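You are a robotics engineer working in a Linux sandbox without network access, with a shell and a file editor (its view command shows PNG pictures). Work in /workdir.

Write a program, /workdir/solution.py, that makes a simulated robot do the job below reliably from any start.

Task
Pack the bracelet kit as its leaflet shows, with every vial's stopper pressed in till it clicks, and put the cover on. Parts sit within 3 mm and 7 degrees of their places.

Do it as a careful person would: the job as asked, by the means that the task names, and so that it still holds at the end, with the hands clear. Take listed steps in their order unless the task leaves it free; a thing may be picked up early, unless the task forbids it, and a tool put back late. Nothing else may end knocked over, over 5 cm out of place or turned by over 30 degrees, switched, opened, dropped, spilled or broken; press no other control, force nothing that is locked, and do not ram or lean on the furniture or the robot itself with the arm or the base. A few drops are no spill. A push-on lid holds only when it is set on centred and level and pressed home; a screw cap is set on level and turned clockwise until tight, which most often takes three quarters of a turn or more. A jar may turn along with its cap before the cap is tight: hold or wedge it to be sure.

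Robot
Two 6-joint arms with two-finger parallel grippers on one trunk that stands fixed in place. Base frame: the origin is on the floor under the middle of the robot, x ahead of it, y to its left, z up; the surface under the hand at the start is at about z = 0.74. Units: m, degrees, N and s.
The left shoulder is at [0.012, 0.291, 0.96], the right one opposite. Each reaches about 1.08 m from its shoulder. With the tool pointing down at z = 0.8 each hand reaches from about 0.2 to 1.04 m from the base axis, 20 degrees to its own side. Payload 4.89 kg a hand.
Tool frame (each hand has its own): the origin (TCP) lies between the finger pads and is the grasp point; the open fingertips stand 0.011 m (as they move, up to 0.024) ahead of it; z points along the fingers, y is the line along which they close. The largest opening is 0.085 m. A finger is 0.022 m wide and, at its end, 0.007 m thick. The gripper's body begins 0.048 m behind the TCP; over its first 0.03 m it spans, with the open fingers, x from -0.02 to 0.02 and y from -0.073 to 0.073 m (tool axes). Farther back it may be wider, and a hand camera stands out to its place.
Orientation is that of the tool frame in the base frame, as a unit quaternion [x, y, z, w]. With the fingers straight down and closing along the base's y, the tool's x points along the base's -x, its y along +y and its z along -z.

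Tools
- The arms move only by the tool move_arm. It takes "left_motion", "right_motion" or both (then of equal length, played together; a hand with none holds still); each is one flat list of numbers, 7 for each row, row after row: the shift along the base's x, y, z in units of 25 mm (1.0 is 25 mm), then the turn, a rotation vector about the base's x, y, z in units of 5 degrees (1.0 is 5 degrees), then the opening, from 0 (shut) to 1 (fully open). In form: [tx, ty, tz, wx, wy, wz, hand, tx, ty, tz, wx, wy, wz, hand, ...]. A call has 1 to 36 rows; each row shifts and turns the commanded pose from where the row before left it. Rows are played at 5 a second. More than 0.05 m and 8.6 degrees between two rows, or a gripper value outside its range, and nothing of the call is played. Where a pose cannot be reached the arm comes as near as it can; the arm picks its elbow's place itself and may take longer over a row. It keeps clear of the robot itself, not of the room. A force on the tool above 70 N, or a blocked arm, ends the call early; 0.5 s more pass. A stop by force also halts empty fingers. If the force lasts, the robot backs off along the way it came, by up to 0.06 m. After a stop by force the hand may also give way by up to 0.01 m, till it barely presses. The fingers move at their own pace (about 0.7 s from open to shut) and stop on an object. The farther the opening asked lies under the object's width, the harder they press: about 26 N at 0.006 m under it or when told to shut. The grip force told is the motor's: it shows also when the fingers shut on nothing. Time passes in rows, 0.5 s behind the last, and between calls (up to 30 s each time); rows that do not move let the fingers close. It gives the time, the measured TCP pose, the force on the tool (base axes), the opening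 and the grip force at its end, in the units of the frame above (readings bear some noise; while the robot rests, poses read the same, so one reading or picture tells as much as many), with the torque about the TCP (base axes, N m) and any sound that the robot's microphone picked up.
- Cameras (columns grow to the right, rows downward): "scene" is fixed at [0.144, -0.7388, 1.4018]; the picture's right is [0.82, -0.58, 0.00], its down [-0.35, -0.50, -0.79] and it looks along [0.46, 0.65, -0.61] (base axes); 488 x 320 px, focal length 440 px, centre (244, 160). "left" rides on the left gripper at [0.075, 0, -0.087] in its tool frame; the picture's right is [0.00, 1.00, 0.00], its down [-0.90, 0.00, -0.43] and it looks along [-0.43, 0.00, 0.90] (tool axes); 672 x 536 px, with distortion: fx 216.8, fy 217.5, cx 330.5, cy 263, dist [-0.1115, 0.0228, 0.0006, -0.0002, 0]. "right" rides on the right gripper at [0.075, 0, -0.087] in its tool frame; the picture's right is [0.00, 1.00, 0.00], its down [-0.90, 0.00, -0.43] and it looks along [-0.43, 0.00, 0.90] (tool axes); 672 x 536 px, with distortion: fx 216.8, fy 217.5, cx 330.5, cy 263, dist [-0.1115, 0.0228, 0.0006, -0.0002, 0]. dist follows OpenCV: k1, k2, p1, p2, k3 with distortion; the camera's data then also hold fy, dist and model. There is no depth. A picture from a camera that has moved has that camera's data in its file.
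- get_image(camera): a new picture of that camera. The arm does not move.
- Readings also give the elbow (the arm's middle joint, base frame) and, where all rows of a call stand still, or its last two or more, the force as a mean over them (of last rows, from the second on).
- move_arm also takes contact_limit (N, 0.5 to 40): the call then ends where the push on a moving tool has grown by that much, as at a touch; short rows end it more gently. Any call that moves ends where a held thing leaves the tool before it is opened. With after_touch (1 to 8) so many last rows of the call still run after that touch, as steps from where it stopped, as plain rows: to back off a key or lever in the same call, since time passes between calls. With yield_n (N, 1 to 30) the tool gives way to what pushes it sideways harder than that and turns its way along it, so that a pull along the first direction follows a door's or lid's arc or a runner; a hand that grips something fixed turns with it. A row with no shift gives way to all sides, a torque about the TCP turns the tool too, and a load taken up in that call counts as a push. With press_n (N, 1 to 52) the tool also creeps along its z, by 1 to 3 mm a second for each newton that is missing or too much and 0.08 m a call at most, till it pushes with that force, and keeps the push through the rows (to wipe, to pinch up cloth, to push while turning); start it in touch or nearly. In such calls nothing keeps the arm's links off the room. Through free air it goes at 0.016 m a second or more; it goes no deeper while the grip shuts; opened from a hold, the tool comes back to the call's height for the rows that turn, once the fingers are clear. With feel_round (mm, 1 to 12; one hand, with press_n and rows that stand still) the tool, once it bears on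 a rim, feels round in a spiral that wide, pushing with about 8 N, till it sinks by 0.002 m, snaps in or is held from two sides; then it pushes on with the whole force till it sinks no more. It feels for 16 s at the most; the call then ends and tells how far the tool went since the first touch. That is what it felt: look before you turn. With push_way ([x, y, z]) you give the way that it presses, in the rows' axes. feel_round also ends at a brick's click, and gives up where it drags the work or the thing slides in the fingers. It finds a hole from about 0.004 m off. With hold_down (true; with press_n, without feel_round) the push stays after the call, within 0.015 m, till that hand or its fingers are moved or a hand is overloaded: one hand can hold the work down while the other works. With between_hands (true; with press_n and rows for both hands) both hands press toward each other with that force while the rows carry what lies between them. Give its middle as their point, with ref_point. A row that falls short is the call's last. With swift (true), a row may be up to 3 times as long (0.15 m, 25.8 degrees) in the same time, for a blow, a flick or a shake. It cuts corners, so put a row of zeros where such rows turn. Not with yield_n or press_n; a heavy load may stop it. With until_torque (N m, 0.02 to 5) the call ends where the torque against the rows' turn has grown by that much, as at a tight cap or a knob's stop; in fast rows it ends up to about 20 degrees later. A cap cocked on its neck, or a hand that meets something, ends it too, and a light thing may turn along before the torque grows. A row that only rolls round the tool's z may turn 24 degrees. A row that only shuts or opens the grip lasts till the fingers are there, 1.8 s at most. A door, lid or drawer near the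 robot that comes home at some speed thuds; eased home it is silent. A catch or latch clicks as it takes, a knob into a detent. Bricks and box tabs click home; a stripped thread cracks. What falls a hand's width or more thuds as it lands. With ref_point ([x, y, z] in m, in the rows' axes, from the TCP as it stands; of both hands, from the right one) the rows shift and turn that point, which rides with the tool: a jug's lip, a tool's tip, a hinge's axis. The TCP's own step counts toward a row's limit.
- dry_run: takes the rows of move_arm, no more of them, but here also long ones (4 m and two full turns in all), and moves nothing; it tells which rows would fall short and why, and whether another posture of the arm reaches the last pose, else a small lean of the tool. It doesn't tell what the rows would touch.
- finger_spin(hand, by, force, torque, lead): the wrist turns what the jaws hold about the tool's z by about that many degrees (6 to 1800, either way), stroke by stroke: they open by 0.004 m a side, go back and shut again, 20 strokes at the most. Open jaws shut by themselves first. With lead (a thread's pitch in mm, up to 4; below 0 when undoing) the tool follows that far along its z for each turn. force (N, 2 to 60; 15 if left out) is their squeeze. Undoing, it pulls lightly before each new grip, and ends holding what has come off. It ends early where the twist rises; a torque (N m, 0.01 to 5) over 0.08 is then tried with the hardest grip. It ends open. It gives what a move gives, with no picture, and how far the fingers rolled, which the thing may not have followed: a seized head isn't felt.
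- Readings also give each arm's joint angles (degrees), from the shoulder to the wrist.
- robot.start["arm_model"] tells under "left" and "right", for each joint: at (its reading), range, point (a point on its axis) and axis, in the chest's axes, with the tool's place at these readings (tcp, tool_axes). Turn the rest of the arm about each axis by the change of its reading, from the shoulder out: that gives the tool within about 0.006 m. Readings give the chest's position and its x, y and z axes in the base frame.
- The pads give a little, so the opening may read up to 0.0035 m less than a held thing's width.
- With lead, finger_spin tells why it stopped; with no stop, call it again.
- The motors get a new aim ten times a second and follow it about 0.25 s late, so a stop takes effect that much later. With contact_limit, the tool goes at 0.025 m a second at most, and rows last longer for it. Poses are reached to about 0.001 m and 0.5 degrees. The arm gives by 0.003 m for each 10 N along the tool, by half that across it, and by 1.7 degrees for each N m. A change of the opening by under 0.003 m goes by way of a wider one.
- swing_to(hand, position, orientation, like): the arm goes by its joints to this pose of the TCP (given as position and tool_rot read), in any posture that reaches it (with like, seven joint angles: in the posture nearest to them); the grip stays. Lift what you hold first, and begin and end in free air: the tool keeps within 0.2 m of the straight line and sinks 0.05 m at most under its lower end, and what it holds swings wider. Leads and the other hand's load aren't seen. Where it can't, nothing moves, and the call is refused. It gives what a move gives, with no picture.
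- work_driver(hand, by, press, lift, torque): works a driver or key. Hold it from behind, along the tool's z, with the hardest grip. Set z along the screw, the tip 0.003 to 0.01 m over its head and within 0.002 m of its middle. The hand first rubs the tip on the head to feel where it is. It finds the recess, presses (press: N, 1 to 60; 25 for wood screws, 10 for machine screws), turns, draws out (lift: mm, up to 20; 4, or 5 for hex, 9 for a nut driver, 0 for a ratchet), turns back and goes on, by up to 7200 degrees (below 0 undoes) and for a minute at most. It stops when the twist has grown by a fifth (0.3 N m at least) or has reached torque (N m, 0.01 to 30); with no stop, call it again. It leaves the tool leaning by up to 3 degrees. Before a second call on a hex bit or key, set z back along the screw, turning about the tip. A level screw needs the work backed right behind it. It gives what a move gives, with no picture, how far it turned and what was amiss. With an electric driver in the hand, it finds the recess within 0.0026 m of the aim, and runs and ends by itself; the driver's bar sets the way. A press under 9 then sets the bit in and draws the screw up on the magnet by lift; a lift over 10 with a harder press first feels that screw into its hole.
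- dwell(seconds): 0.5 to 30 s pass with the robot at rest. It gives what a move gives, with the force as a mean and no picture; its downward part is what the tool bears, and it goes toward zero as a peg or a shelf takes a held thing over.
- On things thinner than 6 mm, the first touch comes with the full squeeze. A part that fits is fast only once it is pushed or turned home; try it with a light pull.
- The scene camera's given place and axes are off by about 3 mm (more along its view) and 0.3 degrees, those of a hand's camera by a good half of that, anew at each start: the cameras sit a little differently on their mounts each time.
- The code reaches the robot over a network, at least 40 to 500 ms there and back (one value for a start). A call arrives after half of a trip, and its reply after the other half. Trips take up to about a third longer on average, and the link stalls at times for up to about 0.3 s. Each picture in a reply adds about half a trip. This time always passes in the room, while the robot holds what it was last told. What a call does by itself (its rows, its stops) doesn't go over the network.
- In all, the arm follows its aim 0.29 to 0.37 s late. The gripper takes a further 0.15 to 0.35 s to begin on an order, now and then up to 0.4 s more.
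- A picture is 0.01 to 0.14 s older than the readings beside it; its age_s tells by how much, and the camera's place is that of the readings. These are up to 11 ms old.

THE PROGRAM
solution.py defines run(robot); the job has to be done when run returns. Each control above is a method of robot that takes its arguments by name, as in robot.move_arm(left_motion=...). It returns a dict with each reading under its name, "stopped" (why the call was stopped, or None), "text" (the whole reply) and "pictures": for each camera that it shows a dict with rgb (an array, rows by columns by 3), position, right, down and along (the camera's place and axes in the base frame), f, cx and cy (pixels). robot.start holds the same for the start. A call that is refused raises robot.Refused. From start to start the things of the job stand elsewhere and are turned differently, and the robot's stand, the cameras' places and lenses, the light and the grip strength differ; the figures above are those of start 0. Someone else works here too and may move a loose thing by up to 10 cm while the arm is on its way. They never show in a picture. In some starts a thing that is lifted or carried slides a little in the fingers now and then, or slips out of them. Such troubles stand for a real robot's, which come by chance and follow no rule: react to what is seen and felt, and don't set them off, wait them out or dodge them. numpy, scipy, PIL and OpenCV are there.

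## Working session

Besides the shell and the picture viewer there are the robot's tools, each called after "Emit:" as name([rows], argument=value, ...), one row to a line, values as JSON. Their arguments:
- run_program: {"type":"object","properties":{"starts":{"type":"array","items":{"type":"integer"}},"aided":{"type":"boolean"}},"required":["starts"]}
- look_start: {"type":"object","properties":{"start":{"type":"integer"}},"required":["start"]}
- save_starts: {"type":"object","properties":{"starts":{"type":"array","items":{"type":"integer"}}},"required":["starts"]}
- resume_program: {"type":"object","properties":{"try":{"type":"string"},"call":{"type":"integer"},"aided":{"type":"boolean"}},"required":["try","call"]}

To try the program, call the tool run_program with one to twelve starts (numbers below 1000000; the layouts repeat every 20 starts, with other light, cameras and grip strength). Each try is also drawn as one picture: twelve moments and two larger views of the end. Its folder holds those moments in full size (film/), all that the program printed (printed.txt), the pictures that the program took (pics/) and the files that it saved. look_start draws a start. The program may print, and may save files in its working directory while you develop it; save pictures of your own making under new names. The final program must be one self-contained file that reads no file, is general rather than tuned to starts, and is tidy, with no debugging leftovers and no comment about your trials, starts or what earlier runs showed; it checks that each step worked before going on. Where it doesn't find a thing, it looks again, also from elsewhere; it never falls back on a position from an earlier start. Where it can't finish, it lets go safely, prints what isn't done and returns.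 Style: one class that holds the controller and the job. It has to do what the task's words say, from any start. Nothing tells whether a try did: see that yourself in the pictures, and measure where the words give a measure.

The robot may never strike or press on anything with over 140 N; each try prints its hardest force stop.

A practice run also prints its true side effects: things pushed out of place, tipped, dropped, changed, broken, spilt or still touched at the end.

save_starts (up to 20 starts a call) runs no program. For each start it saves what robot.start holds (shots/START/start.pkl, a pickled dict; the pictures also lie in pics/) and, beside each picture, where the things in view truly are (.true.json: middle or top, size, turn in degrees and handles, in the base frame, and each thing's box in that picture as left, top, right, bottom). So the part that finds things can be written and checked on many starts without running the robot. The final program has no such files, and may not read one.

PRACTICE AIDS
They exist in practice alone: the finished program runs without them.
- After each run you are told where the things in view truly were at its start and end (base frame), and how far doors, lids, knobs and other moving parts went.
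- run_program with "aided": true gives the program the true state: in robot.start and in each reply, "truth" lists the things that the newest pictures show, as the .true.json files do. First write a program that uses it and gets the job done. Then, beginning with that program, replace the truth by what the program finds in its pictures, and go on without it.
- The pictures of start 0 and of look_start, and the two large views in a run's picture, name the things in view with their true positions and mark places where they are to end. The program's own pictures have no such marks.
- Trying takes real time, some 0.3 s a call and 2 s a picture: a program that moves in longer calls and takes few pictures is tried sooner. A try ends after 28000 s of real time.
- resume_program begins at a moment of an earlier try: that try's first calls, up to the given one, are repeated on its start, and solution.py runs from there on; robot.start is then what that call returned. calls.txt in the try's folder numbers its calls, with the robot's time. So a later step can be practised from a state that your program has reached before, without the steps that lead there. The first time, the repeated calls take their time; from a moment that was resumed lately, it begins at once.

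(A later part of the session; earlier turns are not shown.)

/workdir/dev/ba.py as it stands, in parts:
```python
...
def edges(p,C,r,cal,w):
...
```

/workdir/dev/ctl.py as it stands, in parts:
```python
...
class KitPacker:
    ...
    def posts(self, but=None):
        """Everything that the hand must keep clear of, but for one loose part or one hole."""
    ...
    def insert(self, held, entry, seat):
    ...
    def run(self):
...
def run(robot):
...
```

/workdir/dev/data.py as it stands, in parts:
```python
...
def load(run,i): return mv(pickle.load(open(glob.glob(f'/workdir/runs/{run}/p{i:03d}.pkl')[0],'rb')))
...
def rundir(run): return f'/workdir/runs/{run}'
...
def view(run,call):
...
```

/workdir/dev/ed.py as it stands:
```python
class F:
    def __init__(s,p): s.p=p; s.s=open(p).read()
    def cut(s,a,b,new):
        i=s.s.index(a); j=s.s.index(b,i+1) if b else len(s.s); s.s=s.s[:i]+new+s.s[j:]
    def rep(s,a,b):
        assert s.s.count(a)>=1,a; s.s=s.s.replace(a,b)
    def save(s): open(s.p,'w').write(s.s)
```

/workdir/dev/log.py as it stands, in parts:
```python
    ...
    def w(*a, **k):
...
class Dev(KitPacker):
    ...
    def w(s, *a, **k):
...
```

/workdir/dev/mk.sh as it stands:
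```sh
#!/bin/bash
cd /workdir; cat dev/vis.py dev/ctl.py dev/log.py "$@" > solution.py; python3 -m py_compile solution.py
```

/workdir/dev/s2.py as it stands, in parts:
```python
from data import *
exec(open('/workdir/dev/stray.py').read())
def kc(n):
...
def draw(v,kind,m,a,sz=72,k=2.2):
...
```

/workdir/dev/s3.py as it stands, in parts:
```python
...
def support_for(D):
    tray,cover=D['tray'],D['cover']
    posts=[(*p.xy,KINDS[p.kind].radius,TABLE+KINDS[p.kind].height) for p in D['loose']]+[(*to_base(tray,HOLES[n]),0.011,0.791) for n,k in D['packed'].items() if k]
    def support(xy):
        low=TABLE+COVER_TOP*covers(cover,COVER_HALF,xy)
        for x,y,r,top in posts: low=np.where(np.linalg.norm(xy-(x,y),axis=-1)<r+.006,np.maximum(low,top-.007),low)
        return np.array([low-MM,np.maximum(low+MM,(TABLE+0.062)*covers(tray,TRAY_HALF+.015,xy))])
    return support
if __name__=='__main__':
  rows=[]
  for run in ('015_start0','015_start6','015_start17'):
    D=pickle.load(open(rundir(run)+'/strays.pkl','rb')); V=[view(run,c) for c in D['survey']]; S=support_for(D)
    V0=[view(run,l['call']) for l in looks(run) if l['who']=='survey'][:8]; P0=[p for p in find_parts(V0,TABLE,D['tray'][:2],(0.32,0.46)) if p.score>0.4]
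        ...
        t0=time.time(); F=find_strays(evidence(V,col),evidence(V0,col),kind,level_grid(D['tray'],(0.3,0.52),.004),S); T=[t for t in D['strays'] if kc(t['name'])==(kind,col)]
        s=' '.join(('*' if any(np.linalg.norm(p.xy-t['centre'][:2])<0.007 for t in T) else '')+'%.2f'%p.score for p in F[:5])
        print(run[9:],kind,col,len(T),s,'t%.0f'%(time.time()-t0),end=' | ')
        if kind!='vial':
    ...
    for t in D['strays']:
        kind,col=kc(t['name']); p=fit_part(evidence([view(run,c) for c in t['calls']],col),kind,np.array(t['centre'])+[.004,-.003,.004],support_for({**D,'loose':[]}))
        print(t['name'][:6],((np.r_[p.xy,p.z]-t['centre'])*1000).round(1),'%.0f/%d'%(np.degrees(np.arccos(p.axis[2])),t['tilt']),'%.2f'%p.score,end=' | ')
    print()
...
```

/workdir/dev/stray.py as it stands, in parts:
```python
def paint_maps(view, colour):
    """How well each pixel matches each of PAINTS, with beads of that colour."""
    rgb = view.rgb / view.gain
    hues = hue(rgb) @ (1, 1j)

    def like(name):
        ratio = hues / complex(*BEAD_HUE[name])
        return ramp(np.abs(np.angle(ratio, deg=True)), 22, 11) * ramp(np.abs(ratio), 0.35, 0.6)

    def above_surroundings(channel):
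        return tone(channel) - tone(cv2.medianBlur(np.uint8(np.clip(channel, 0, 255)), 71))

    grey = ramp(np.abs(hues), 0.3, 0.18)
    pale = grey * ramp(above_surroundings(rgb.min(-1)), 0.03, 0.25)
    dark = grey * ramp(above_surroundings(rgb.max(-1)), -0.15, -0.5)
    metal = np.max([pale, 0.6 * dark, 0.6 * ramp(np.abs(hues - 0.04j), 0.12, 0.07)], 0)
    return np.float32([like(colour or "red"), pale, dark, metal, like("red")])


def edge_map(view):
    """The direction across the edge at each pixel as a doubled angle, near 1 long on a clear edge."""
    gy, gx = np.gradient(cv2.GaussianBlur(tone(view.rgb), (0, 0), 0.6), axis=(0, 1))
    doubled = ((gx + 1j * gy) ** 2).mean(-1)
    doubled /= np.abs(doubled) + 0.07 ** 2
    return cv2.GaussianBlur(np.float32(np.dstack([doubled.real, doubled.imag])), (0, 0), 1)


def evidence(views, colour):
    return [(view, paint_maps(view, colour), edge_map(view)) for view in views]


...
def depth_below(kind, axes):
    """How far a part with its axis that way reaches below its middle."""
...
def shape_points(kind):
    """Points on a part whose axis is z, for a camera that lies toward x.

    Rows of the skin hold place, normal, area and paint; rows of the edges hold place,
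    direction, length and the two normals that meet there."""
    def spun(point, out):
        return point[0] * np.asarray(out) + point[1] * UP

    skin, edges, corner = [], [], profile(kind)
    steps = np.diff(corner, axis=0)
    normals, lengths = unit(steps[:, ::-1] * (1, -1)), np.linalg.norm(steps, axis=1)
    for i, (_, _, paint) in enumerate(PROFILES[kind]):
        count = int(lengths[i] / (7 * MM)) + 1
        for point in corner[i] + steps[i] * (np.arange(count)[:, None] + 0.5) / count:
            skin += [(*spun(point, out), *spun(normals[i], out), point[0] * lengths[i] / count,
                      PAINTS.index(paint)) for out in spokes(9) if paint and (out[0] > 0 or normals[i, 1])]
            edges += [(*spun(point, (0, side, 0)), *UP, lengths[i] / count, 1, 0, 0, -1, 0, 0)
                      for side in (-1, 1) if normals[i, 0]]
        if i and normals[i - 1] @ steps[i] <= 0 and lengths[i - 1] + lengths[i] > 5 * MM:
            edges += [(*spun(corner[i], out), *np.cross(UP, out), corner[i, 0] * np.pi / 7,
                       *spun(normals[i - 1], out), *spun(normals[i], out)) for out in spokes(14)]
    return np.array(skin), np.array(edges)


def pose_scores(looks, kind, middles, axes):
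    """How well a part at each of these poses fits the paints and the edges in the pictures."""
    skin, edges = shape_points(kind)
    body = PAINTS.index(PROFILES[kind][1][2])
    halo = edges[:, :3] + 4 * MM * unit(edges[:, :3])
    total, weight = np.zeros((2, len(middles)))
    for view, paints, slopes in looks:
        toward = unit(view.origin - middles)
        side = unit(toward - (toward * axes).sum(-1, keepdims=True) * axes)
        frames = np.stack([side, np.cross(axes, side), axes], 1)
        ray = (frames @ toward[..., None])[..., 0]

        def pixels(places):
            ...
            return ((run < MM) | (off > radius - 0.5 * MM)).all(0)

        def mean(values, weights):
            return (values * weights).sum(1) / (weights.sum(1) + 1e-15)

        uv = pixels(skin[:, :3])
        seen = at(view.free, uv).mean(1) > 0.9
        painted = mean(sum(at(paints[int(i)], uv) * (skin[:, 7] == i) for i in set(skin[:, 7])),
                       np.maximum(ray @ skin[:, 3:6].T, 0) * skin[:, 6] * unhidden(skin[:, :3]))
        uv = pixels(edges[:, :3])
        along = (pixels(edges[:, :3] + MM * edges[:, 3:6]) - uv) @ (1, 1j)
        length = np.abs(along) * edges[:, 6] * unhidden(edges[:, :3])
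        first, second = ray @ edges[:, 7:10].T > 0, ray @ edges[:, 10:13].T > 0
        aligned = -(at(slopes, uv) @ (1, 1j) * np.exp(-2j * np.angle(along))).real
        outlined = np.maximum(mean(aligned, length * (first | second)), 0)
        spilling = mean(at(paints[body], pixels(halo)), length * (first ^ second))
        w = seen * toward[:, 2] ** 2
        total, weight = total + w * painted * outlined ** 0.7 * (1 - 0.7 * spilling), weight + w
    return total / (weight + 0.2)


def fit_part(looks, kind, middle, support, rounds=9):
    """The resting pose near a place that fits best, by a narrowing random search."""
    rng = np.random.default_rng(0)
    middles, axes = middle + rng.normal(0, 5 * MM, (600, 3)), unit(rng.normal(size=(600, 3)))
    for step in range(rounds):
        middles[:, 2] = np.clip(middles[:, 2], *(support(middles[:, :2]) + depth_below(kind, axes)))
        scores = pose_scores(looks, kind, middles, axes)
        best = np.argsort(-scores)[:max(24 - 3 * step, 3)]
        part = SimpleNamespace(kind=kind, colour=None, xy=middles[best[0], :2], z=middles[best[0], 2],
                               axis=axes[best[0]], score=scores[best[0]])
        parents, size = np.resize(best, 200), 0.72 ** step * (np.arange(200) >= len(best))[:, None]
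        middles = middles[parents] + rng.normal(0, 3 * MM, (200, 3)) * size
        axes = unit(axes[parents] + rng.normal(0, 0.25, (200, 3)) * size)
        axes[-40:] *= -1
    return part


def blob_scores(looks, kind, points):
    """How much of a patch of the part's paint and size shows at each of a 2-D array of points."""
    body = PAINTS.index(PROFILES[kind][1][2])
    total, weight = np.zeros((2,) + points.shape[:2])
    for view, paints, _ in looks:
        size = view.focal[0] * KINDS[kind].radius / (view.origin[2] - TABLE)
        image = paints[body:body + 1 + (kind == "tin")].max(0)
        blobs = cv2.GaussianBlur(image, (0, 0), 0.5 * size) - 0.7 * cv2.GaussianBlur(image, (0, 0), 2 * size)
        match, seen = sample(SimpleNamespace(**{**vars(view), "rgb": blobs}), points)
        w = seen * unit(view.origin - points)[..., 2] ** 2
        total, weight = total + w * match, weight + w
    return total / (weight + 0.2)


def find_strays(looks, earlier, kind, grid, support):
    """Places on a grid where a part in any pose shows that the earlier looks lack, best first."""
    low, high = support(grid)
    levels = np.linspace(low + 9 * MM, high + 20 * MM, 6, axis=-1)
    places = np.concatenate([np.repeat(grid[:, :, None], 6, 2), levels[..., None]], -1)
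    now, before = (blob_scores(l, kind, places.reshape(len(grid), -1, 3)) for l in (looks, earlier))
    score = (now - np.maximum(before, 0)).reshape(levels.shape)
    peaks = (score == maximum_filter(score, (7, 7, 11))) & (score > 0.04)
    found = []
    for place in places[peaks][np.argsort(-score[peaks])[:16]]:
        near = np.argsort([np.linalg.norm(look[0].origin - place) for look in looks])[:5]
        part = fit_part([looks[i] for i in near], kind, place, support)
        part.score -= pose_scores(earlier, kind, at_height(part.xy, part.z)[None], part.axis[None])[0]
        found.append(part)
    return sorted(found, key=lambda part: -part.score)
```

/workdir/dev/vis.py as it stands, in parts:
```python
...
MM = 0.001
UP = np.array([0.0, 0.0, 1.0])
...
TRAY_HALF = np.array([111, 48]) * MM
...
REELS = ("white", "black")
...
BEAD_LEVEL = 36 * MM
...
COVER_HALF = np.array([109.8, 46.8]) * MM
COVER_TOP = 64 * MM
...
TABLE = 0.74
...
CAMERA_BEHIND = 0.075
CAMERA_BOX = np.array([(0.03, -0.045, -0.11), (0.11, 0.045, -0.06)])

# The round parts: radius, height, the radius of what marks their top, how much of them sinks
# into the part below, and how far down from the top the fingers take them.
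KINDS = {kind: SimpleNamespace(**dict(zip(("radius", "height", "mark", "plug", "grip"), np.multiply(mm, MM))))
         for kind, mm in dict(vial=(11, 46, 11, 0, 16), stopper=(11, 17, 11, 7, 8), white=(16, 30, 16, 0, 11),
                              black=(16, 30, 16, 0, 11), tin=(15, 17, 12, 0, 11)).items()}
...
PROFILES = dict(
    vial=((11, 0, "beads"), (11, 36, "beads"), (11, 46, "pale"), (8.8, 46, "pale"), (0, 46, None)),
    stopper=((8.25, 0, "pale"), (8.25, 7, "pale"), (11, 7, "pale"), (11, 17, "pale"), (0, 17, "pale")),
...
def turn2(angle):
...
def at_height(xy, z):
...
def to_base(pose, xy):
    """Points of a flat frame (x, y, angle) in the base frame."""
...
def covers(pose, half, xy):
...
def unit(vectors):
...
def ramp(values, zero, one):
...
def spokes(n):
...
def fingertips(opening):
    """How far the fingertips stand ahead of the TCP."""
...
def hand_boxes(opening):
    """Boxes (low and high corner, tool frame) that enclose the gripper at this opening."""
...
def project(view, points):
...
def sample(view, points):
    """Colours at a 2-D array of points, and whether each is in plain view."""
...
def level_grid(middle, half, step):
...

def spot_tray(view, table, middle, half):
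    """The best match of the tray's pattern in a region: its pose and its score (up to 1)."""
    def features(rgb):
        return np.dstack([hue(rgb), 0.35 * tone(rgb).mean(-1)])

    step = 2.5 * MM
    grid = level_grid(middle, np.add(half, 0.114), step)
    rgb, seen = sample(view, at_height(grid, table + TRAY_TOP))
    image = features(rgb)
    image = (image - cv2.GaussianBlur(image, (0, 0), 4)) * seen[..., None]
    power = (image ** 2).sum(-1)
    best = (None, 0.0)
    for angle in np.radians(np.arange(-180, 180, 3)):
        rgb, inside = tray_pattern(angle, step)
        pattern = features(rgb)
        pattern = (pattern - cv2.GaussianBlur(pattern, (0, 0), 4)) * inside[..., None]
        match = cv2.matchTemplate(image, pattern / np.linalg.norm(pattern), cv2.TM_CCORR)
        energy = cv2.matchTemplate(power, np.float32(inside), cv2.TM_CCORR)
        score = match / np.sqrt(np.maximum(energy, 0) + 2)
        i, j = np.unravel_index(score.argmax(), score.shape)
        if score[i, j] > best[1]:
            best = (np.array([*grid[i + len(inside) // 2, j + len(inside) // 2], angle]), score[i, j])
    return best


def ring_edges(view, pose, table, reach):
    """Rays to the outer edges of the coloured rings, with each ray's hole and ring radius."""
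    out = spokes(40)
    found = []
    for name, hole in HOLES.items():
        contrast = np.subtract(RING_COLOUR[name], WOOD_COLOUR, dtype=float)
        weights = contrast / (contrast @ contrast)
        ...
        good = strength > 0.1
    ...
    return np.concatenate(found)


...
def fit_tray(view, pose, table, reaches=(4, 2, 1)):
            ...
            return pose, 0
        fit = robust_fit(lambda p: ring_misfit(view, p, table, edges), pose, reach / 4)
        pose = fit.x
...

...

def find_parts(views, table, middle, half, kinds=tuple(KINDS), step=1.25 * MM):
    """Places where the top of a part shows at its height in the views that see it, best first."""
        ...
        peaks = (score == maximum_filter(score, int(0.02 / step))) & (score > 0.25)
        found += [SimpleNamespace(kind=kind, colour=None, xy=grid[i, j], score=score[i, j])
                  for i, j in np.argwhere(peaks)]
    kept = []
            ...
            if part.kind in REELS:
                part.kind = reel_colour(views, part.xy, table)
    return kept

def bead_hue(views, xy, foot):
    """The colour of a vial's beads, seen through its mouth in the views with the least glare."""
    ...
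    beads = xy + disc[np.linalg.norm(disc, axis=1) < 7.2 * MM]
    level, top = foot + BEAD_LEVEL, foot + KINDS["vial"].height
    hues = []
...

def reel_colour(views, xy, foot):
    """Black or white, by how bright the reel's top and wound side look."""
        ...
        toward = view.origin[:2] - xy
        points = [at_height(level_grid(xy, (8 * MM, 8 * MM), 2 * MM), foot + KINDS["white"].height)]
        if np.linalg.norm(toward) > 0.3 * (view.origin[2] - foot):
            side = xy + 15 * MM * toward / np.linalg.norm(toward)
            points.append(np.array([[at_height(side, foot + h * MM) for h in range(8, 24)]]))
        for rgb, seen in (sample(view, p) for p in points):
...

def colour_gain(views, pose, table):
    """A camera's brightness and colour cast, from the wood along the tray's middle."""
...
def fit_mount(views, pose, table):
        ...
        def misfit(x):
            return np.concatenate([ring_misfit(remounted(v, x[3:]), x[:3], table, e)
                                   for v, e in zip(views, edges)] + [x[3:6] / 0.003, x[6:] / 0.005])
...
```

View /workdir/v/m.png

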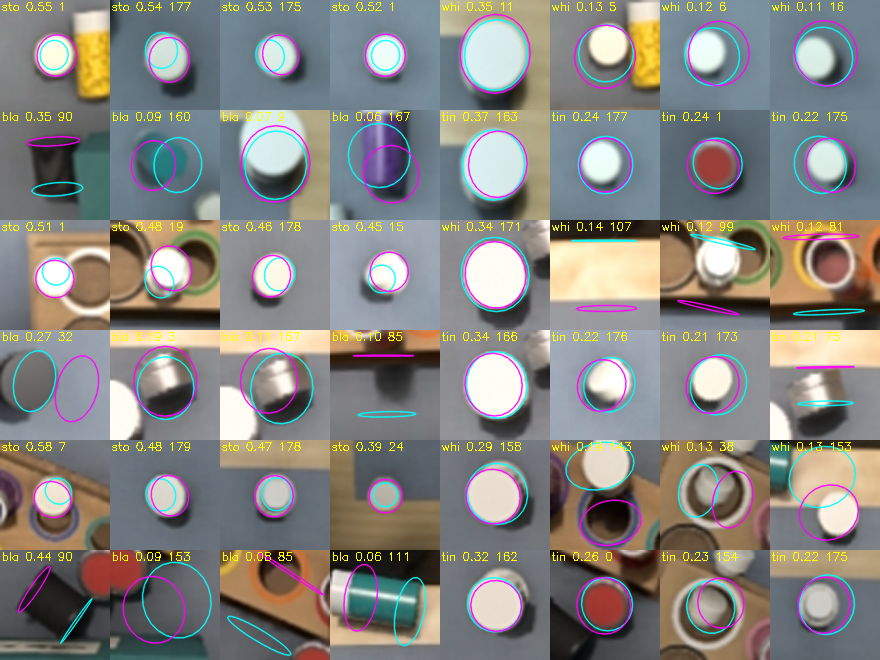

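```bash
cd /workdir && python3 - <<'E'
import sys; sys.path.insert(0,'dev')
from ed import F
f=F('dev/vis.py'); f.rep('(0, 46, None)','(0, 46, "beads")'); f.save()
f=F('dev/stray.py')
f.rep("if paint and (out[0] > 0 or normals[i, 1])]","if out[0] > 0 or normals[i, 1]]")
f.rep("np.maximum(ray @ skin[:, 3:6].T, 0) *","np.maximum(ray @ skin[:, 3:6].T, 0) ** 2 *")
f.rep("metal = np.max([pale, 0.6 * dark, 0.6 * ramp(np.abs(hues - 0.04j), 0.12, 0.07)], 0)","metal = np.maximum(pale, 0.7 * ramp(np.abs(hues - 0.06j), 0.12, 0.08))")
f.cut("def fit_part","def blob_scores",'''def fit_part(looks, kind, middle, support, seed=0):
    """The resting pose near a place that fits best, by a narrowing random search."""
    rng = np.random.default_rng(seed)
    middles, axes = middle + rng.normal(0, 6 * MM, (900, 3)), unit(rng.normal(size=(900, 3)))
    for step in range(10):
        settled = (rng.random(len(axes)) < 0.5)[:, None]
        axes = unit(axes * np.where(settled, np.where(np.abs(axes[:, 2:]) > 0.85, UP, 1 - UP), 1))
        low, high = support(middles[:, :2]) + depth_below(kind, axes)
        middles[:, 2] = np.clip(middles[:, 2], low, high)
        scores = pose_scores(looks, kind, middles, axes) * (low <= high) * (1 + 0.04 * settled[:, 0])
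        best = np.argsort(-scores)[:max(40 - 6 * step, 3)]
        part = SimpleNamespace(kind=kind, colour=None, xy=middles[best[0], :2], z=middles[best[0], 2],
                               axis=axes[best[0]], score=scores[best[0]])
        parents, size = np.resize(best, 300), 0.72 ** step * (np.arange(300) >= len(best))[:, None]
        middles = middles[parents] + rng.normal(0, 3.5 * MM, (300, 3)) * size
        axes = unit(axes[parents] + rng.normal(0, 0.25, (300, 3)) * size)
        axes[-60:] *= -1
        middles[-60:] += axes[-60:] * rng.normal(0, 8 * MM, (60, 1))
    return part


''')
f.rep("score = (now - np.maximum(before, 0)).reshape(levels.shape)","score = (now - np.maximum(before, 0)).reshape(levels.shape) * (low <= high)[..., None]")
f.save()
f=F('dev/s3.py')
f.cut("    def support(xy)","    return support",'''    def support(xy):
        low=TABLE+COVER_TOP*covers(cover,COVER_HALF,xy); ok=True
        for x,y,r,top in posts:
            near=np.linalg.norm(xy-(x,y),axis=-1)<r+.005; low=np.where(near,np.maximum(low,top-.007),low); ok=ok&~(near&(top<0.79))
        return np.array([low-MM,ok*np.maximum(low+MM,(TABLE+0.062)*covers(tray,TRAY_HALF+.015,xy))])
''')
f.rep("D=pickle.load(open(rundir(run)+'/strays.pkl','rb'));","D=pickle.load(open(rundir(run)+'/strays.pkl','rb')); D['loose']=[p for p in D['loose'] if p.score>0.5 and all(np.linalg.norm(p.xy-t['centre'][:2])>.007 for t in D['strays'])];")
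f.rep("p=fit_part(evidence([view(run,c) for c in t['calls']],col),kind,np.array(t['centre'])+[.004,-.003,.004],support_for({**D,'loose':[]}))","L=evidence([view(run,c) for c in t['calls']],col); Q=[fit_part(L,kind,np.array(t['centre'])+[.006,-.005,.004],support_for(D),sd) for sd in range(4)]; p=max(Q,key=lambda p:p.score)")
f.rep("'%.2f'%p.score,end","'%.2f(%.2f)'%(p.score,min(q.score for q in Q)),end")
f.rep("for p in F[:5])","for p in F[:3])"); f.rep("print(run[9:],kind,col,len(T),s,'t%.0f'%(time.time()-t0),end=' | ')","print(col or kind,len(T),s,end=' | ')")
f.save()
E
time python3 dev/s3.py
```

```text
yellow 1 *0.59 0.08 0.06 | green 1 *0.39 0.03 | teal 1 *0.40 0.08 0.06 | blue 1 *0.54 0.02 | purple 1 *0.45 0.02 | stopper 0 0.47 0.42 0.33 | white 0 0.11 0.11 0.10 | black 1 *0.37 0.09 0.07 | tin 0 0.24 0.22 0.21 | 
yellow [-1.9 -0.2 -0.1] 90/90 0.60(0.60) | green  [-0.7 -0.   0.6] 90/90 0.59(0.59) | teal b [-0.9  0.6 -0.6] 180/180 0.33(0.33) | blue b [-1.5  0.3 -1. ] 90/90 0.55(0.55) | purple [-1.8  0.  -1. ] 90/90 0.47(0.47) | black  [-1.6  0.5 -0.5] 88/90 0.36(0.36) | 
red 1 *0.37 0.09 0.08 | orange 1 *0.52 0.17 0.10 | yellow 1 *0.48 0.30 0.09 | green 0 0.12 0.12 0.05 | teal 1 *0.48 0.06 0.06 | stopper 0 0.57 0.51 0.48 | white 1 *0.57 0.14 0.13 | black 0 0.18 0.18 0.14 | tin 1 0.34 *0.27 0.25 | 
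red be [-0.5  0.1 -0.8] 0/0 0.37(0.37) | orange [-0.2  0.1 -1. ] 90/90 0.58(0.57) | yellow [-1.4 -0.3  0.4] 90/90 0.53(0.53) | teal b [-0.8  0.  -1. ] 90/90 0.52(0.52) | white  [-0.9 -0.1  0.7] 0/180 0.62(0.62) | clasp  [-0.9 -0.7 -0.5] 86/87 0.32(0.32) | 
orange 1 *0.57 0.15 0.15 | yellow 1 *0.58 0.34 0.13 | green 1 *0.53 0.08 0.05 | teal 1 *0.57 0.05 0.05 | blue 1 *0.56 0.12 0.08 | stopper 1 *0.64 0.54 0.50 | white 0 0.19 0.18 0.15 | black 1 *0.46 0.09 0.08 | tin 1 *0.40 0.27 0.26 | 
orange [-0.3  0.7 -1. ] 90/90 0.60(0.60) | yellow [-0.1  1.  -0.9] 90/90 0.58(0.58) | green  [ 0.4 -0.2 -1. ] 90/90 0.54(0.54) | teal b [-0.5  0.7 -1. ] 90/90 0.59(0.59) | blue b [ 0.7  0.8 -0.6] 90/90 0.64(0.64) | black  [ 0.2 -0.  -1. ] 90/90 0.50(0.50) | clasp  [ 1.2 -0.3 -0. ] 0/10 0.48(0.48) | vial s [-0.2 -0.1  0.4] 0/0 0.70(0.70) | 
real	4m15.610s
user	4m14.041s
sys	0m2.488s
```

View /workdir/v/m.png

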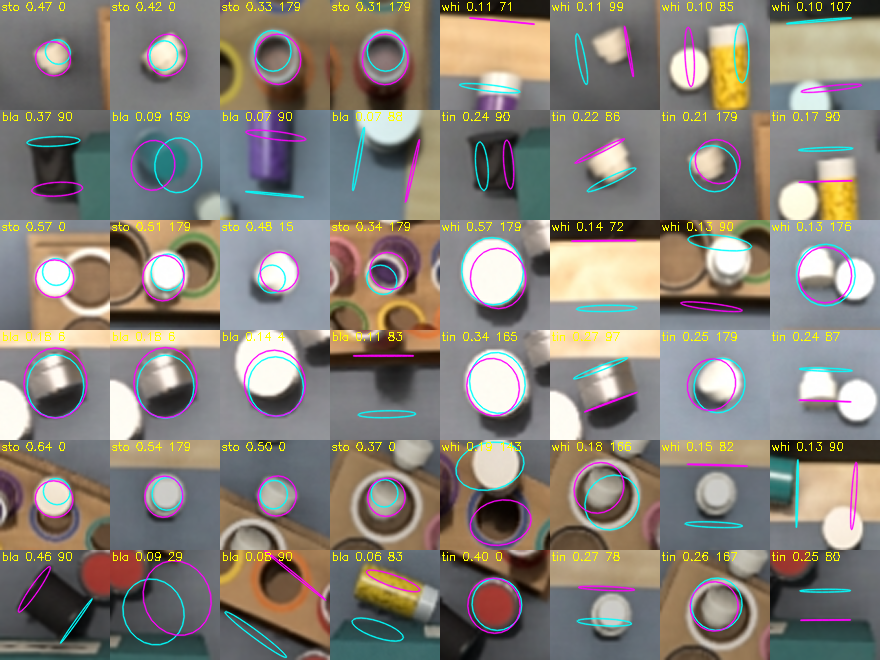

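```bash
cd /workdir && python3 - <<'E'
import sys; sys.path.insert(0,'dev')
from ed import F
f=F('dev/stray.py')
f.cut("def fit_part","def blob_scores",'''def fit_part(looks, kind, middle, support):
    """The resting pose near a place that fits best, be it upright, lying or upside down."""
    return max((search_pose(looks, kind, middle, support, upward) for upward in (1, 0, -1)),
               key=lambda part: part.score)


def search_pose(looks, kind, middle, support, upward):
    """A narrowing random search, beginning with axes that point up (1), level (0) or down (-1)."""
    rng, count = np.random.default_rng(0), 150 if upward else 900
    middles = middle + rng.normal(0, 5 * MM, (count, 3))
    axes = unit(rng.normal(size=(count, 3)) + 2 * upward * UP)
    for step in range(9):
        settled = (rng.random(len(axes)) < 0.5)[:, None]
        axes = unit(axes * np.where(settled, UP if upward else 1 - UP, 1))
        low, high = support(middles[:, :2]) + depth_below(kind, axes)
        middles[:, 2] = np.clip(middles[:, 2], low, high)
        scores = (pose_scores(looks, kind, middles, axes) * (1 + 0.04 * settled[:, 0])
                  * (low <= high) * (np.round(0.65 * axes[:, 2]) == upward))
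        best = np.argsort(-scores)[:max(count // 30 >> step // 2, 3)]
        part = SimpleNamespace(kind=kind, colour=None, xy=middles[best[0], :2], z=middles[best[0], 2],
                               axis=axes[best[0]], score=scores[best[0]])
        parents = np.resize(best, count // 4 + 30)
        size = 0.7 ** step * (np.arange(len(parents)) >= len(best))[:, None]
        middles = middles[parents] + rng.normal(0, 3.5 * MM, (len(parents), 3)) * size
        axes = unit(axes[parents] + rng.normal(0, 0.25, (len(parents), 3)) * size)
    return part


''')
f.save()
E
cat > dev/s5.py <<'E'
from s3 import *
import os
if not os.path.exists('/tmp/st.pkl'):
  out={}
  for run in ('015_start0','015_start6','015_start17'):
    D=pickle.load(open(rundir(run)+'/strays.pkl','rb')); D['loose']=[p for p in D['loose'] if p.kind!='stopper']; V=[view(run,c) for c in D['survey']]; S=support_for(D)
    F=find_strays(evidence(V,None),[],'stopper',level_grid(D['tray'],(0.24,0.4),.004),S); out[run]=[p for p in F if p.score>0.3]
  pickle.dump(out,open('/tmp/st.pkl','wb'))
out=pickle.load(open('/tmp/st.pkl','rb')); tiles=[]
for run,F in out.items():
    D=pickle.load(open(rundir(run)+'/strays.pkl','rb')); D['loose']=[]; S=support_for(D)
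    A=[view(run,c) for t in D['strays'] for c in t['calls']]+[view(run,c) for c in D['survey']]; k=0
    for p in F:
        m=np.r_[p.xy,p.z]; V=[v for v in sorted(A,key=lambda v:np.linalg.norm(v.origin-m)) if sample(v,m[None,None]+spokes(8)*.015)[1].all()][:4]; L=evidence(V,None)
        Q=[search_pose(L,'stopper',m,S,u) for u in (1,0,-1)]; q=max(Q,key=lambda q:q.score)
        if Q[0].score>0.6 and q is Q[0]:
            print('up',['%.2f'%q.score for q in Q],end=' '); k+=1
            continue
        ims=[draw(v,'stopper',np.r_[q.xy,q.z],q.axis,40,3.5) for v in V[:2]]+[np.clip(cv2.resize(cv2.getRectSubPix(V[0].rgb,(40,40),tuple(map(float,project(V[0],m)))),None,fx=3.5,fy=3.5,interpolation=cv2.INTER_CUBIC),0,255).astype(np.uint8)[:,:,::-1]]
        im=np.hstack(ims); cv2.putText(im,run[9:]+' '+' '.join('%.2f'%q.score for q in Q)+' t%d z%.0f (survey %.2f t%d)'%(np.degrees(np.arccos(q.axis[2])),q.z*1000,p.score,np.degrees(np.arccos(p.axis[2]))),(1,10),0,0.42,(0,255,255),1); tiles.append(im)
while len(tiles)%3: tiles.append(tiles[0]*0)
cv2.imwrite('/workdir/v/m.png',np.vstack([np.hstack(tiles[i:i+3]) for i in range(0,len(tiles),3)]))
E
time python3 dev/s5.py
```

```text
up ['0.76', '0.57', '0.58'] up ['0.71', '0.52', '0.51'] up ['0.79', '0.57', '0.59'] up ['0.76', '0.55', '0.57'] up ['0.73', '0.54', '0.55'] up ['0.65', '0.54', '0.54'] up ['0.67', '0.53', '0.52'] up ['0.68', '0.60', '0.53'] up ['0.66', '0.57', '0.56'] up ['0.67', '0.54', '0.53'] up ['0.69', '0.50', '0.52'] up ['0.78', '0.52', '0.65'] up ['0.71', '0.57', '0.57'] up ['0.65', '0.46', '0.50'] up ['0.66', '0.60', '0.58'] 
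real	0m46.016s
user	0m45.827s
sys	0m0.392s
```

View /workdir/v/m.png

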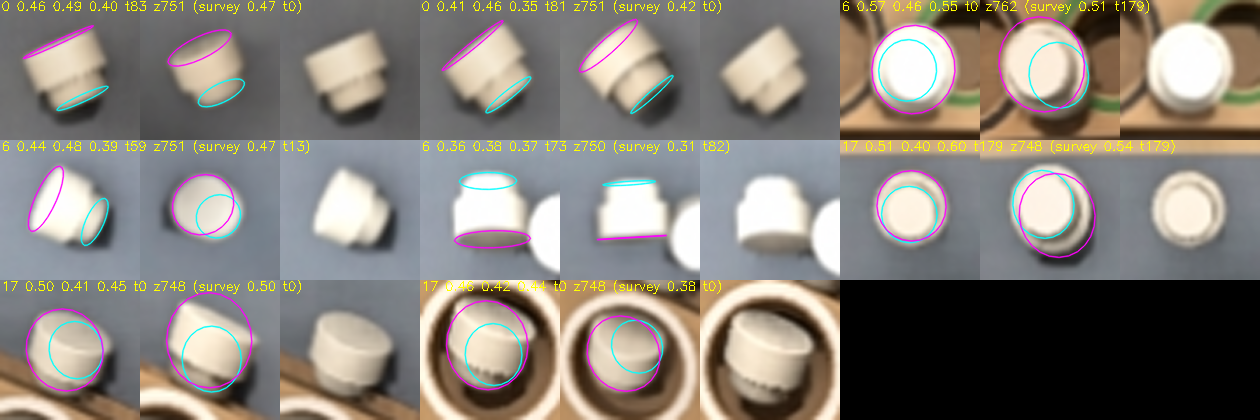

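```bash
cd /workdir && python3 - <<'E'
import sys; sys.path.insert(0,'dev')
from ed import F
f=F('dev/stray.py')
f.cut("def edge_map","def evidence",'''def edge_map(view):
    """The direction across the edge at each pixel as a doubled angle, near 1 long on an edge's crest."""
    gy, gx = np.gradient(cv2.GaussianBlur(np.sqrt(view.rgb), (0, 0), 0.5), axis=(0, 1))
    doubled = ((gx + 1j * gy) ** 2).mean(-1)
    doubled /= maximum_filter(np.abs(doubled), 3) + 0.25 ** 2
    return cv2.GaussianBlur(np.float32(np.dstack([doubled.real, doubled.imag])), (0, 0), 0.5)


''')
f.rep("mean(aligned, length * (first | second))","mean(aligned, length * ((first ^ second) + 0.35 * (first & second)))")
f.rep("outlined ** 0.7","outlined")
f.rep("halo = edges[:, :3] + 4 * MM","halo = edges[:, :3] + 3 * MM")
f.rep("UP if upward else 1 - UP, 1))","UP if upward else 1 - UP, 1))\n        if kind == \"stopper\" and not upward:\n            axes = unit(axes + 0.4 * settled * UP)")
f.save()
E
sed -i 's/Q\[0\].score>0.6 and q is Q\[0\]/Q[0].score>0.52 and q is Q[0] and Q[0].score>Q[1].score+.1 and Q[0].score>Q[2].score+.1/' dev/s5.py
time python3 dev/s5.py
```

```text
up ['0.59', '0.43', '0.36'] up ['0.54', '0.35', '0.32'] up ['0.57', '0.39', '0.38'] up ['0.57', '0.36', '0.37'] up ['0.54', '0.37', '0.36'] up ['0.52', '0.40', '0.40'] up ['0.52', '0.36', '0.34'] up ['0.59', '0.30', '0.44'] up ['0.52', '0.31', '0.36'] 
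real	0m19.698s
user	0m19.528s
sys	0m0.364s
```

View /workdir/v/m.png

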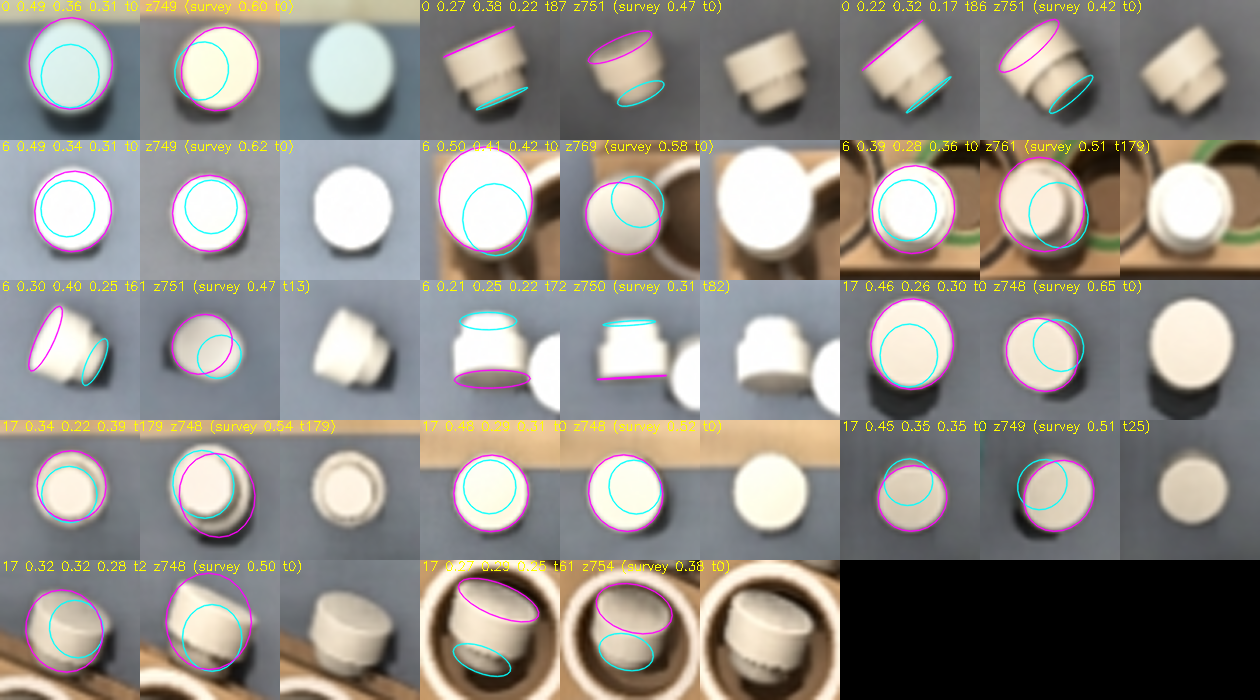

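```bash
cd /workdir && cp dev/ctl.py dev/ctl_v1.py && cp dev/vis.py dev/vis_v1.py
python3 - <<'E'
import sys,re; sys.path.insert(0,'dev')
from ed import F
# --- vis: drop the table parameter
f=F('dev/vis.py'); s=f.s
s=s.replace("view, table, ","view, ").replace("views, table, ","views, ").replace("pose, table, ","pose, ").replace("pose, table)","pose)").replace("p, table, ","p, ").replace("x[:3], table, e","x[:3], e")
s=s.replace("table + ","TABLE + ").replace("reel_colour(views, part.xy, table)","reel_colour(views, part.xy)").replace("def reel_colour(views, xy, foot)","def reel_colour(views, xy)").replace("def bead_hue(views, xy, foot)","def bead_hue(views, xy)")
s=s.replace("foot + BEAD_LEVEL, foot + ","TABLE + BEAD_LEVEL, TABLE + ").replace('foot + KINDS["white"]','TABLE + KINDS["white"]').replace("view.origin[2] - foot)","view.origin[2] - TABLE)").replace("side, foot + h","side, TABLE + h")
s=s.replace("""        found += [SimpleNamespace(kind=kind, colour=None, xy=grid[i, j], score=score[i, j])
                  for i, j in np.argwhere(peaks)]""","""        found += [make_part(kind, at_height(grid[i, j], (TABLE + z) / 2), UP, score[i, j])
                  for i, j in np.argwhere(peaks)]""")
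s=s.replace("def find_parts(",'''def make_part(kind, middle, axis, score=0.0, colour=None):
    """A round part by its middle, and its axis from foot to top."""
    return SimpleNamespace(kind=kind, colour=colour, xy=middle[:2], z=middle[2], axis=axis, score=score)


def find_parts(''')
s=s.replace("CAMERA_BOX = np.array([(0.03, -0.045, -0.11), (0.11, 0.045, -0.06)])","""CAMERA_BOX = np.array([(0.03, -0.045, -0.11), (0.11, 0.045, -0.06)])
WRIST_BOXES = np.array([[(-0.04, -0.045, -0.19), (0.04, 0.045, -0.075)], [(-0.06, -0.07, -0.31), (0.06, 0.07, -0.19)]])
FINGER_HALF = 11 * MM
PITCH_RANGE = np.radians([-66, 28.5])""")
f.s=s; f.save(); print(re.findall(r'.*\btable\b.*',s))
f=F('dev/stray.py')
f.rep('''        part = SimpleNamespace(kind=kind, colour=None, xy=middles[best[0], :2], z=middles[best[0], 2],
                               axis=axes[best[0]], score=scores[best[0]])
''','''        part = make_part(kind, middles[best[0]], axes[best[0]], scores[best[0]])
''')
f.save()
E
cat > dev/grip.py <<'E'


def pose_at(xy, z, yaw, pitch=0.0):
    """A pose of the TCP: its place, its heading, and how far the fingers lean toward that."""
    return np.array([xy[0], xy[1], z, yaw, pitch])


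def heading(yaw):
    return np.array([np.cos(yaw), np.sin(yaw)])


def bearing(way):
    return np.arctan2(way[1], way[0])


def wrapped(angle):
    return (angle + np.pi) % (2 * np.pi) - np.pi


def orientation(pose):
    return Rotation.from_euler("yz", [np.pi - pose[4], pose[3]])


def pose_of(position, tool):
    _, across, along = tool.as_matrix().T
    yaw = np.arctan2(-across[0], across[1])
    return np.r_[position, yaw, np.arctan2(along[:2] @ heading(yaw), -along[2])]


def side_view(pitch):
    """Takes tool axes to the way along the heading, and the height."""
    c, s = np.cos(pitch), np.sin(pitch)
    return np.array([(-c, -s), (0, 0), (s, -c)])


def block_posts(pose, half, top):
    """A block as upright posts (x, y, radius, top)."""
    x, y = (np.linspace(3.5 * MM - h, h - 3.5 * MM, int(h / (2.5 * MM))) for h in half)
    xy = to_base(pose, np.stack(np.meshgrid(x, y), -1).reshape(-1, 2))
    return np.c_[xy, np.full((len(xy), 2), (4 * MM, top))]


def part_post(part):
    kind = KINDS[part.kind]
    return (*part.xy, kind.radius + 0.35 * kind.height * np.linalg.norm(part.axis[:2]),
            part.z + depth_below(part.kind, -part.axis))


def within(posts, xy, distance):
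    return posts[np.linalg.norm(posts[:, :2] - xy, axis=1) < distance]


def clearance(pose, opening, posts):
    """The least level gap between the hand at this pose and the posts that reach up to it."""
    along, across = ((posts[:, :2] - pose[:2]) @ turn2(pose[3])).T
    tops, gap = posts[:, 3] + 2 * MM - pose[2], 1.0
    for low, high in (*hand_boxes(opening), CAMERA_BOX, *WRIST_BOXES):
        outline = np.array([low, (low[0], 0, high[2]), high, (high[0], 0, low[2])]) @ side_view(pose[4])
        lowest = outline[:, 1].argmin()
        tall = tops > outline[lowest, 1]
        if tall.any():
            back, front = np.sort([np.interp(tops[tall], *outline[[lowest, i % 4]].T[::-1])
                                   for i in (lowest - 1, lowest + 1)], axis=0)
            outside = np.hypot(along[tall] - np.clip(along[tall], back, front),
                               across[tall] - np.clip(across[tall], low[1], high[1]))
            gap = min(gap, (outside - posts[tall, 2]).min())
    return gap


def tip_depth(width, pitch):
    """How far the lower corner of the fingertips lies under the TCP."""
    return fingertips(width) * np.cos(pitch) + FINGER_HALF * abs(np.sin(pitch))


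def make_hold(part, middle, axis, width):
    """How a part sits in a hand: its middle and axis in the tool frame, and the width gripped."""
    return SimpleNamespace(kind=part.kind, colour=part.colour, middle=middle, axis=axis, width=width)


def ways_down(hold):
    """The ways to set a held part on the table, best first: cost, pitch and the TCP's height.

    Upright is best, then lying (from where it can be stood up), then upside down."""
    upright = np.arctan2(-hold.axis[0], -hold.axis[2])
    ways = [(1, 0.0)] if abs(hold.axis[1]) > 0.7 else [
        (abs(quarters) % (2 if hold.kind in REELS else 4), upright + quarters * np.pi / 2)
        for quarters in range(-2, 3)]
    found = []
    for turns_left, pitch in ways:
        if PITCH_RANGE[0] <= pitch <= PITCH_RANGE[1]:
            up = side_view(pitch)[:, 1]
            resting = TABLE + depth_below(hold.kind, UP * (hold.axis @ up)) - hold.middle @ up
            fall = max(TABLE + 2 * MM + tip_depth(hold.width, pitch) - resting, 0)
            if fall <= 6 * MM * (turns_left == 1):
                found.append((8 * turns_left + 0.3 * fall / MM, pitch, resting + fall))
    return sorted(found)


def grasps(part):
    """The ways to take a part as it lies, best first: the TCP's pose and the hold it gives."""
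    kind, upward = KINDS[part.kind], abs(part.axis[2])
    yaws = bearing(part.axis) + np.radians(np.arange(0, 360, 15 if upward > 0.96 else 180 if upward > 0.5 else 90))
    options = []
    for yaw, pitch in product(wrapped(yaws), np.radians([0, 14, 28, -14, -28])):
        tool = orientation(pose_at(part.xy, 0, yaw, pitch)).as_matrix()
        axis = part.axis @ tool
        if abs(axis[1]) > 0.7:
            axis, width = np.sign(axis * (0, 1, 0)), kind.height
            touched = UP * np.arange(-0.6 * kind.radius, 0.6 * kind.radius, MM)[:, None]
        else:
            axis, width = unit(axis * (1, 0, 1)), 2 * kind.radius
            touched = axis * np.arange(kind.plug - kind.height / 2, kind.height / 2, MM)[:, None]
        for shift, depth in product(np.arange(-15, 16, 2.5) * MM, np.arange(-14, 15, 1.5) * MM):
            hold = make_hold(part, np.array([shift, 0, fingertips(width) - depth]), axis, width)
            position = at_height(part.xy, part.z) - tool @ hold.middle
            x, _, z = (hold.middle + touched).T
            firm = (ramp(np.abs(x), FINGER_HALF, 7 * MM) * ramp(fingertips(width) - z, 0, 5 * MM)).sum()
            if firm > 2 and position[2] - tip_depth(width, pitch) > TABLE + 1.5 * MM:
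                for cost, _, set_down_z in ways_down(hold)[:1]:
                    cost += (abs(pitch) + 0.3 * abs(yaw) + 50 * abs(shift) - 100 * (set_down_z - TABLE) * 0.5
                             - min(firm, 12))
                    options.append((cost, np.r_[position, yaw, pitch], hold))
    return [option[1:] for option in sorted(options, key=lambda option: option[0])]
E
cat > dev/g1.py <<'E'
from s2 import *
from itertools import product
exec(open('/workdir/dev/grip.py').read())
if __name__=='__main__':
  for kind,tilt in (('vial',90),('vial',180),('vial',0),('vial',40),('stopper',69),('stopper',90),('stopper',180),('stopper',0),('tin',90),('tin',180),('white',90)):
    a=np.array([np.sin(np.radians(tilt))*np.cos(2.5),np.sin(np.radians(tilt))*np.sin(2.5),np.cos(np.radians(tilt))])
    p=make_part(kind,np.array([.5,0,TABLE+depth_below(kind,a)]),a); t0=time.time(); G=grasps(p); pose,h=G[0]; w=ways_down(h)[0]
    x,_,z=(h.middle+h.axis*np.array([KINDS[kind].plug-KINDS[kind].height/2,KINDS[kind].height/2])[:,None]).T
    print(kind,tilt,len(G),'yaw,pitch',np.degrees(pose[3:]).round(),'tipz %.1f'%((pose[2]-tip_depth(h.width,pose[4])-TABLE)*1000),'w',h.width,'line x',(x*1000).round(),'depth',((fingertips(h.width)-z)*1000).round(),'down cost %.1f pitch %.0f tip %.1f'%(w[0],np.degrees(w[1]),(w[2]-tip_depth(h.width,w[1])-TABLE)*1000),'t%.1f'%(time.time()-t0))
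E
python3 dev/g1.py
```

```text
[]
vial 90 1116 yaw,pitch [-37.  28.] tipz 1.7 w 0.022 line x [-33.   8.] depth [-13.   9.] down cost 0.0 pitch -62 tip 25.3 t0.1
vial 180 21576 yaw,pitch [-7. 28.] tipz 20.9 w 0.022 line x [-11.  11.] depth [ 17. -24.] down cost 8.0 pitch -62 tip 2.9 t1.3
vial 0 21528 yaw,pitch [0. 0.] tipz 31.0 w 0.022 line x [ 0. -0.] depth [-31.  15.] down cost 0.0 pitch 0 tip 31.0 t1.3
vial 40 1448 yaw,pitch [-37.  14.] tipz 27.7 w 0.022 line x [-13.   8.] depth [-27.  14.] down cost 0.0 pitch -26 tip 25.1 t0.1
stopper 69 849 yaw,pitch [-37.  14.] tipz 2.5 w 0.022 line x [-9. -1.] depth [3. 9.] down cost 0.0 pitch -55 tip 3.3 t0.1
stopper 90 846 yaw,pitch [-37.  28.] tipz 2.6 w 0.022 line x [-6.  3.] depth [0. 5.] down cost 0.0 pitch -62 tip 2.7 t0.1
stopper 180 1128 yaw,pitch [-7. 28.] tipz 2.3 w 0.022 line x [2. 6.] depth [ 4. -5.] down cost 9.2 pitch -62 tip 2.0 t0.5
stopper 0 4968 yaw,pitch [0. 0.] tipz 3.0 w 0.022 line x [ 0. -0.] depth [ 4. 14.] down cost 0.0 pitch 0 tip 3.0 t0.7
tin 90 1636 yaw,pitch [-37.  28.] tipz 2.8 w 0.03 line x [-15.   0.] depth [0. 8.] down cost 0.0 pitch -62 tip 3.5 t0.1
tin 180 4968 yaw,pitch [-7. 28.] tipz 2.2 w 0.03 line x [1. 9.] depth [12. -4.] down cost 8.9 pitch -62 tip 2.0 t0.7
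white 90 1992 yaw,pitch [-37.  28.] tipz 7.5 w 0.032 line x [-16.  11.] depth [-5. 10.] down cost 0.0 pitch -62 tip 6.3 t0.1
```

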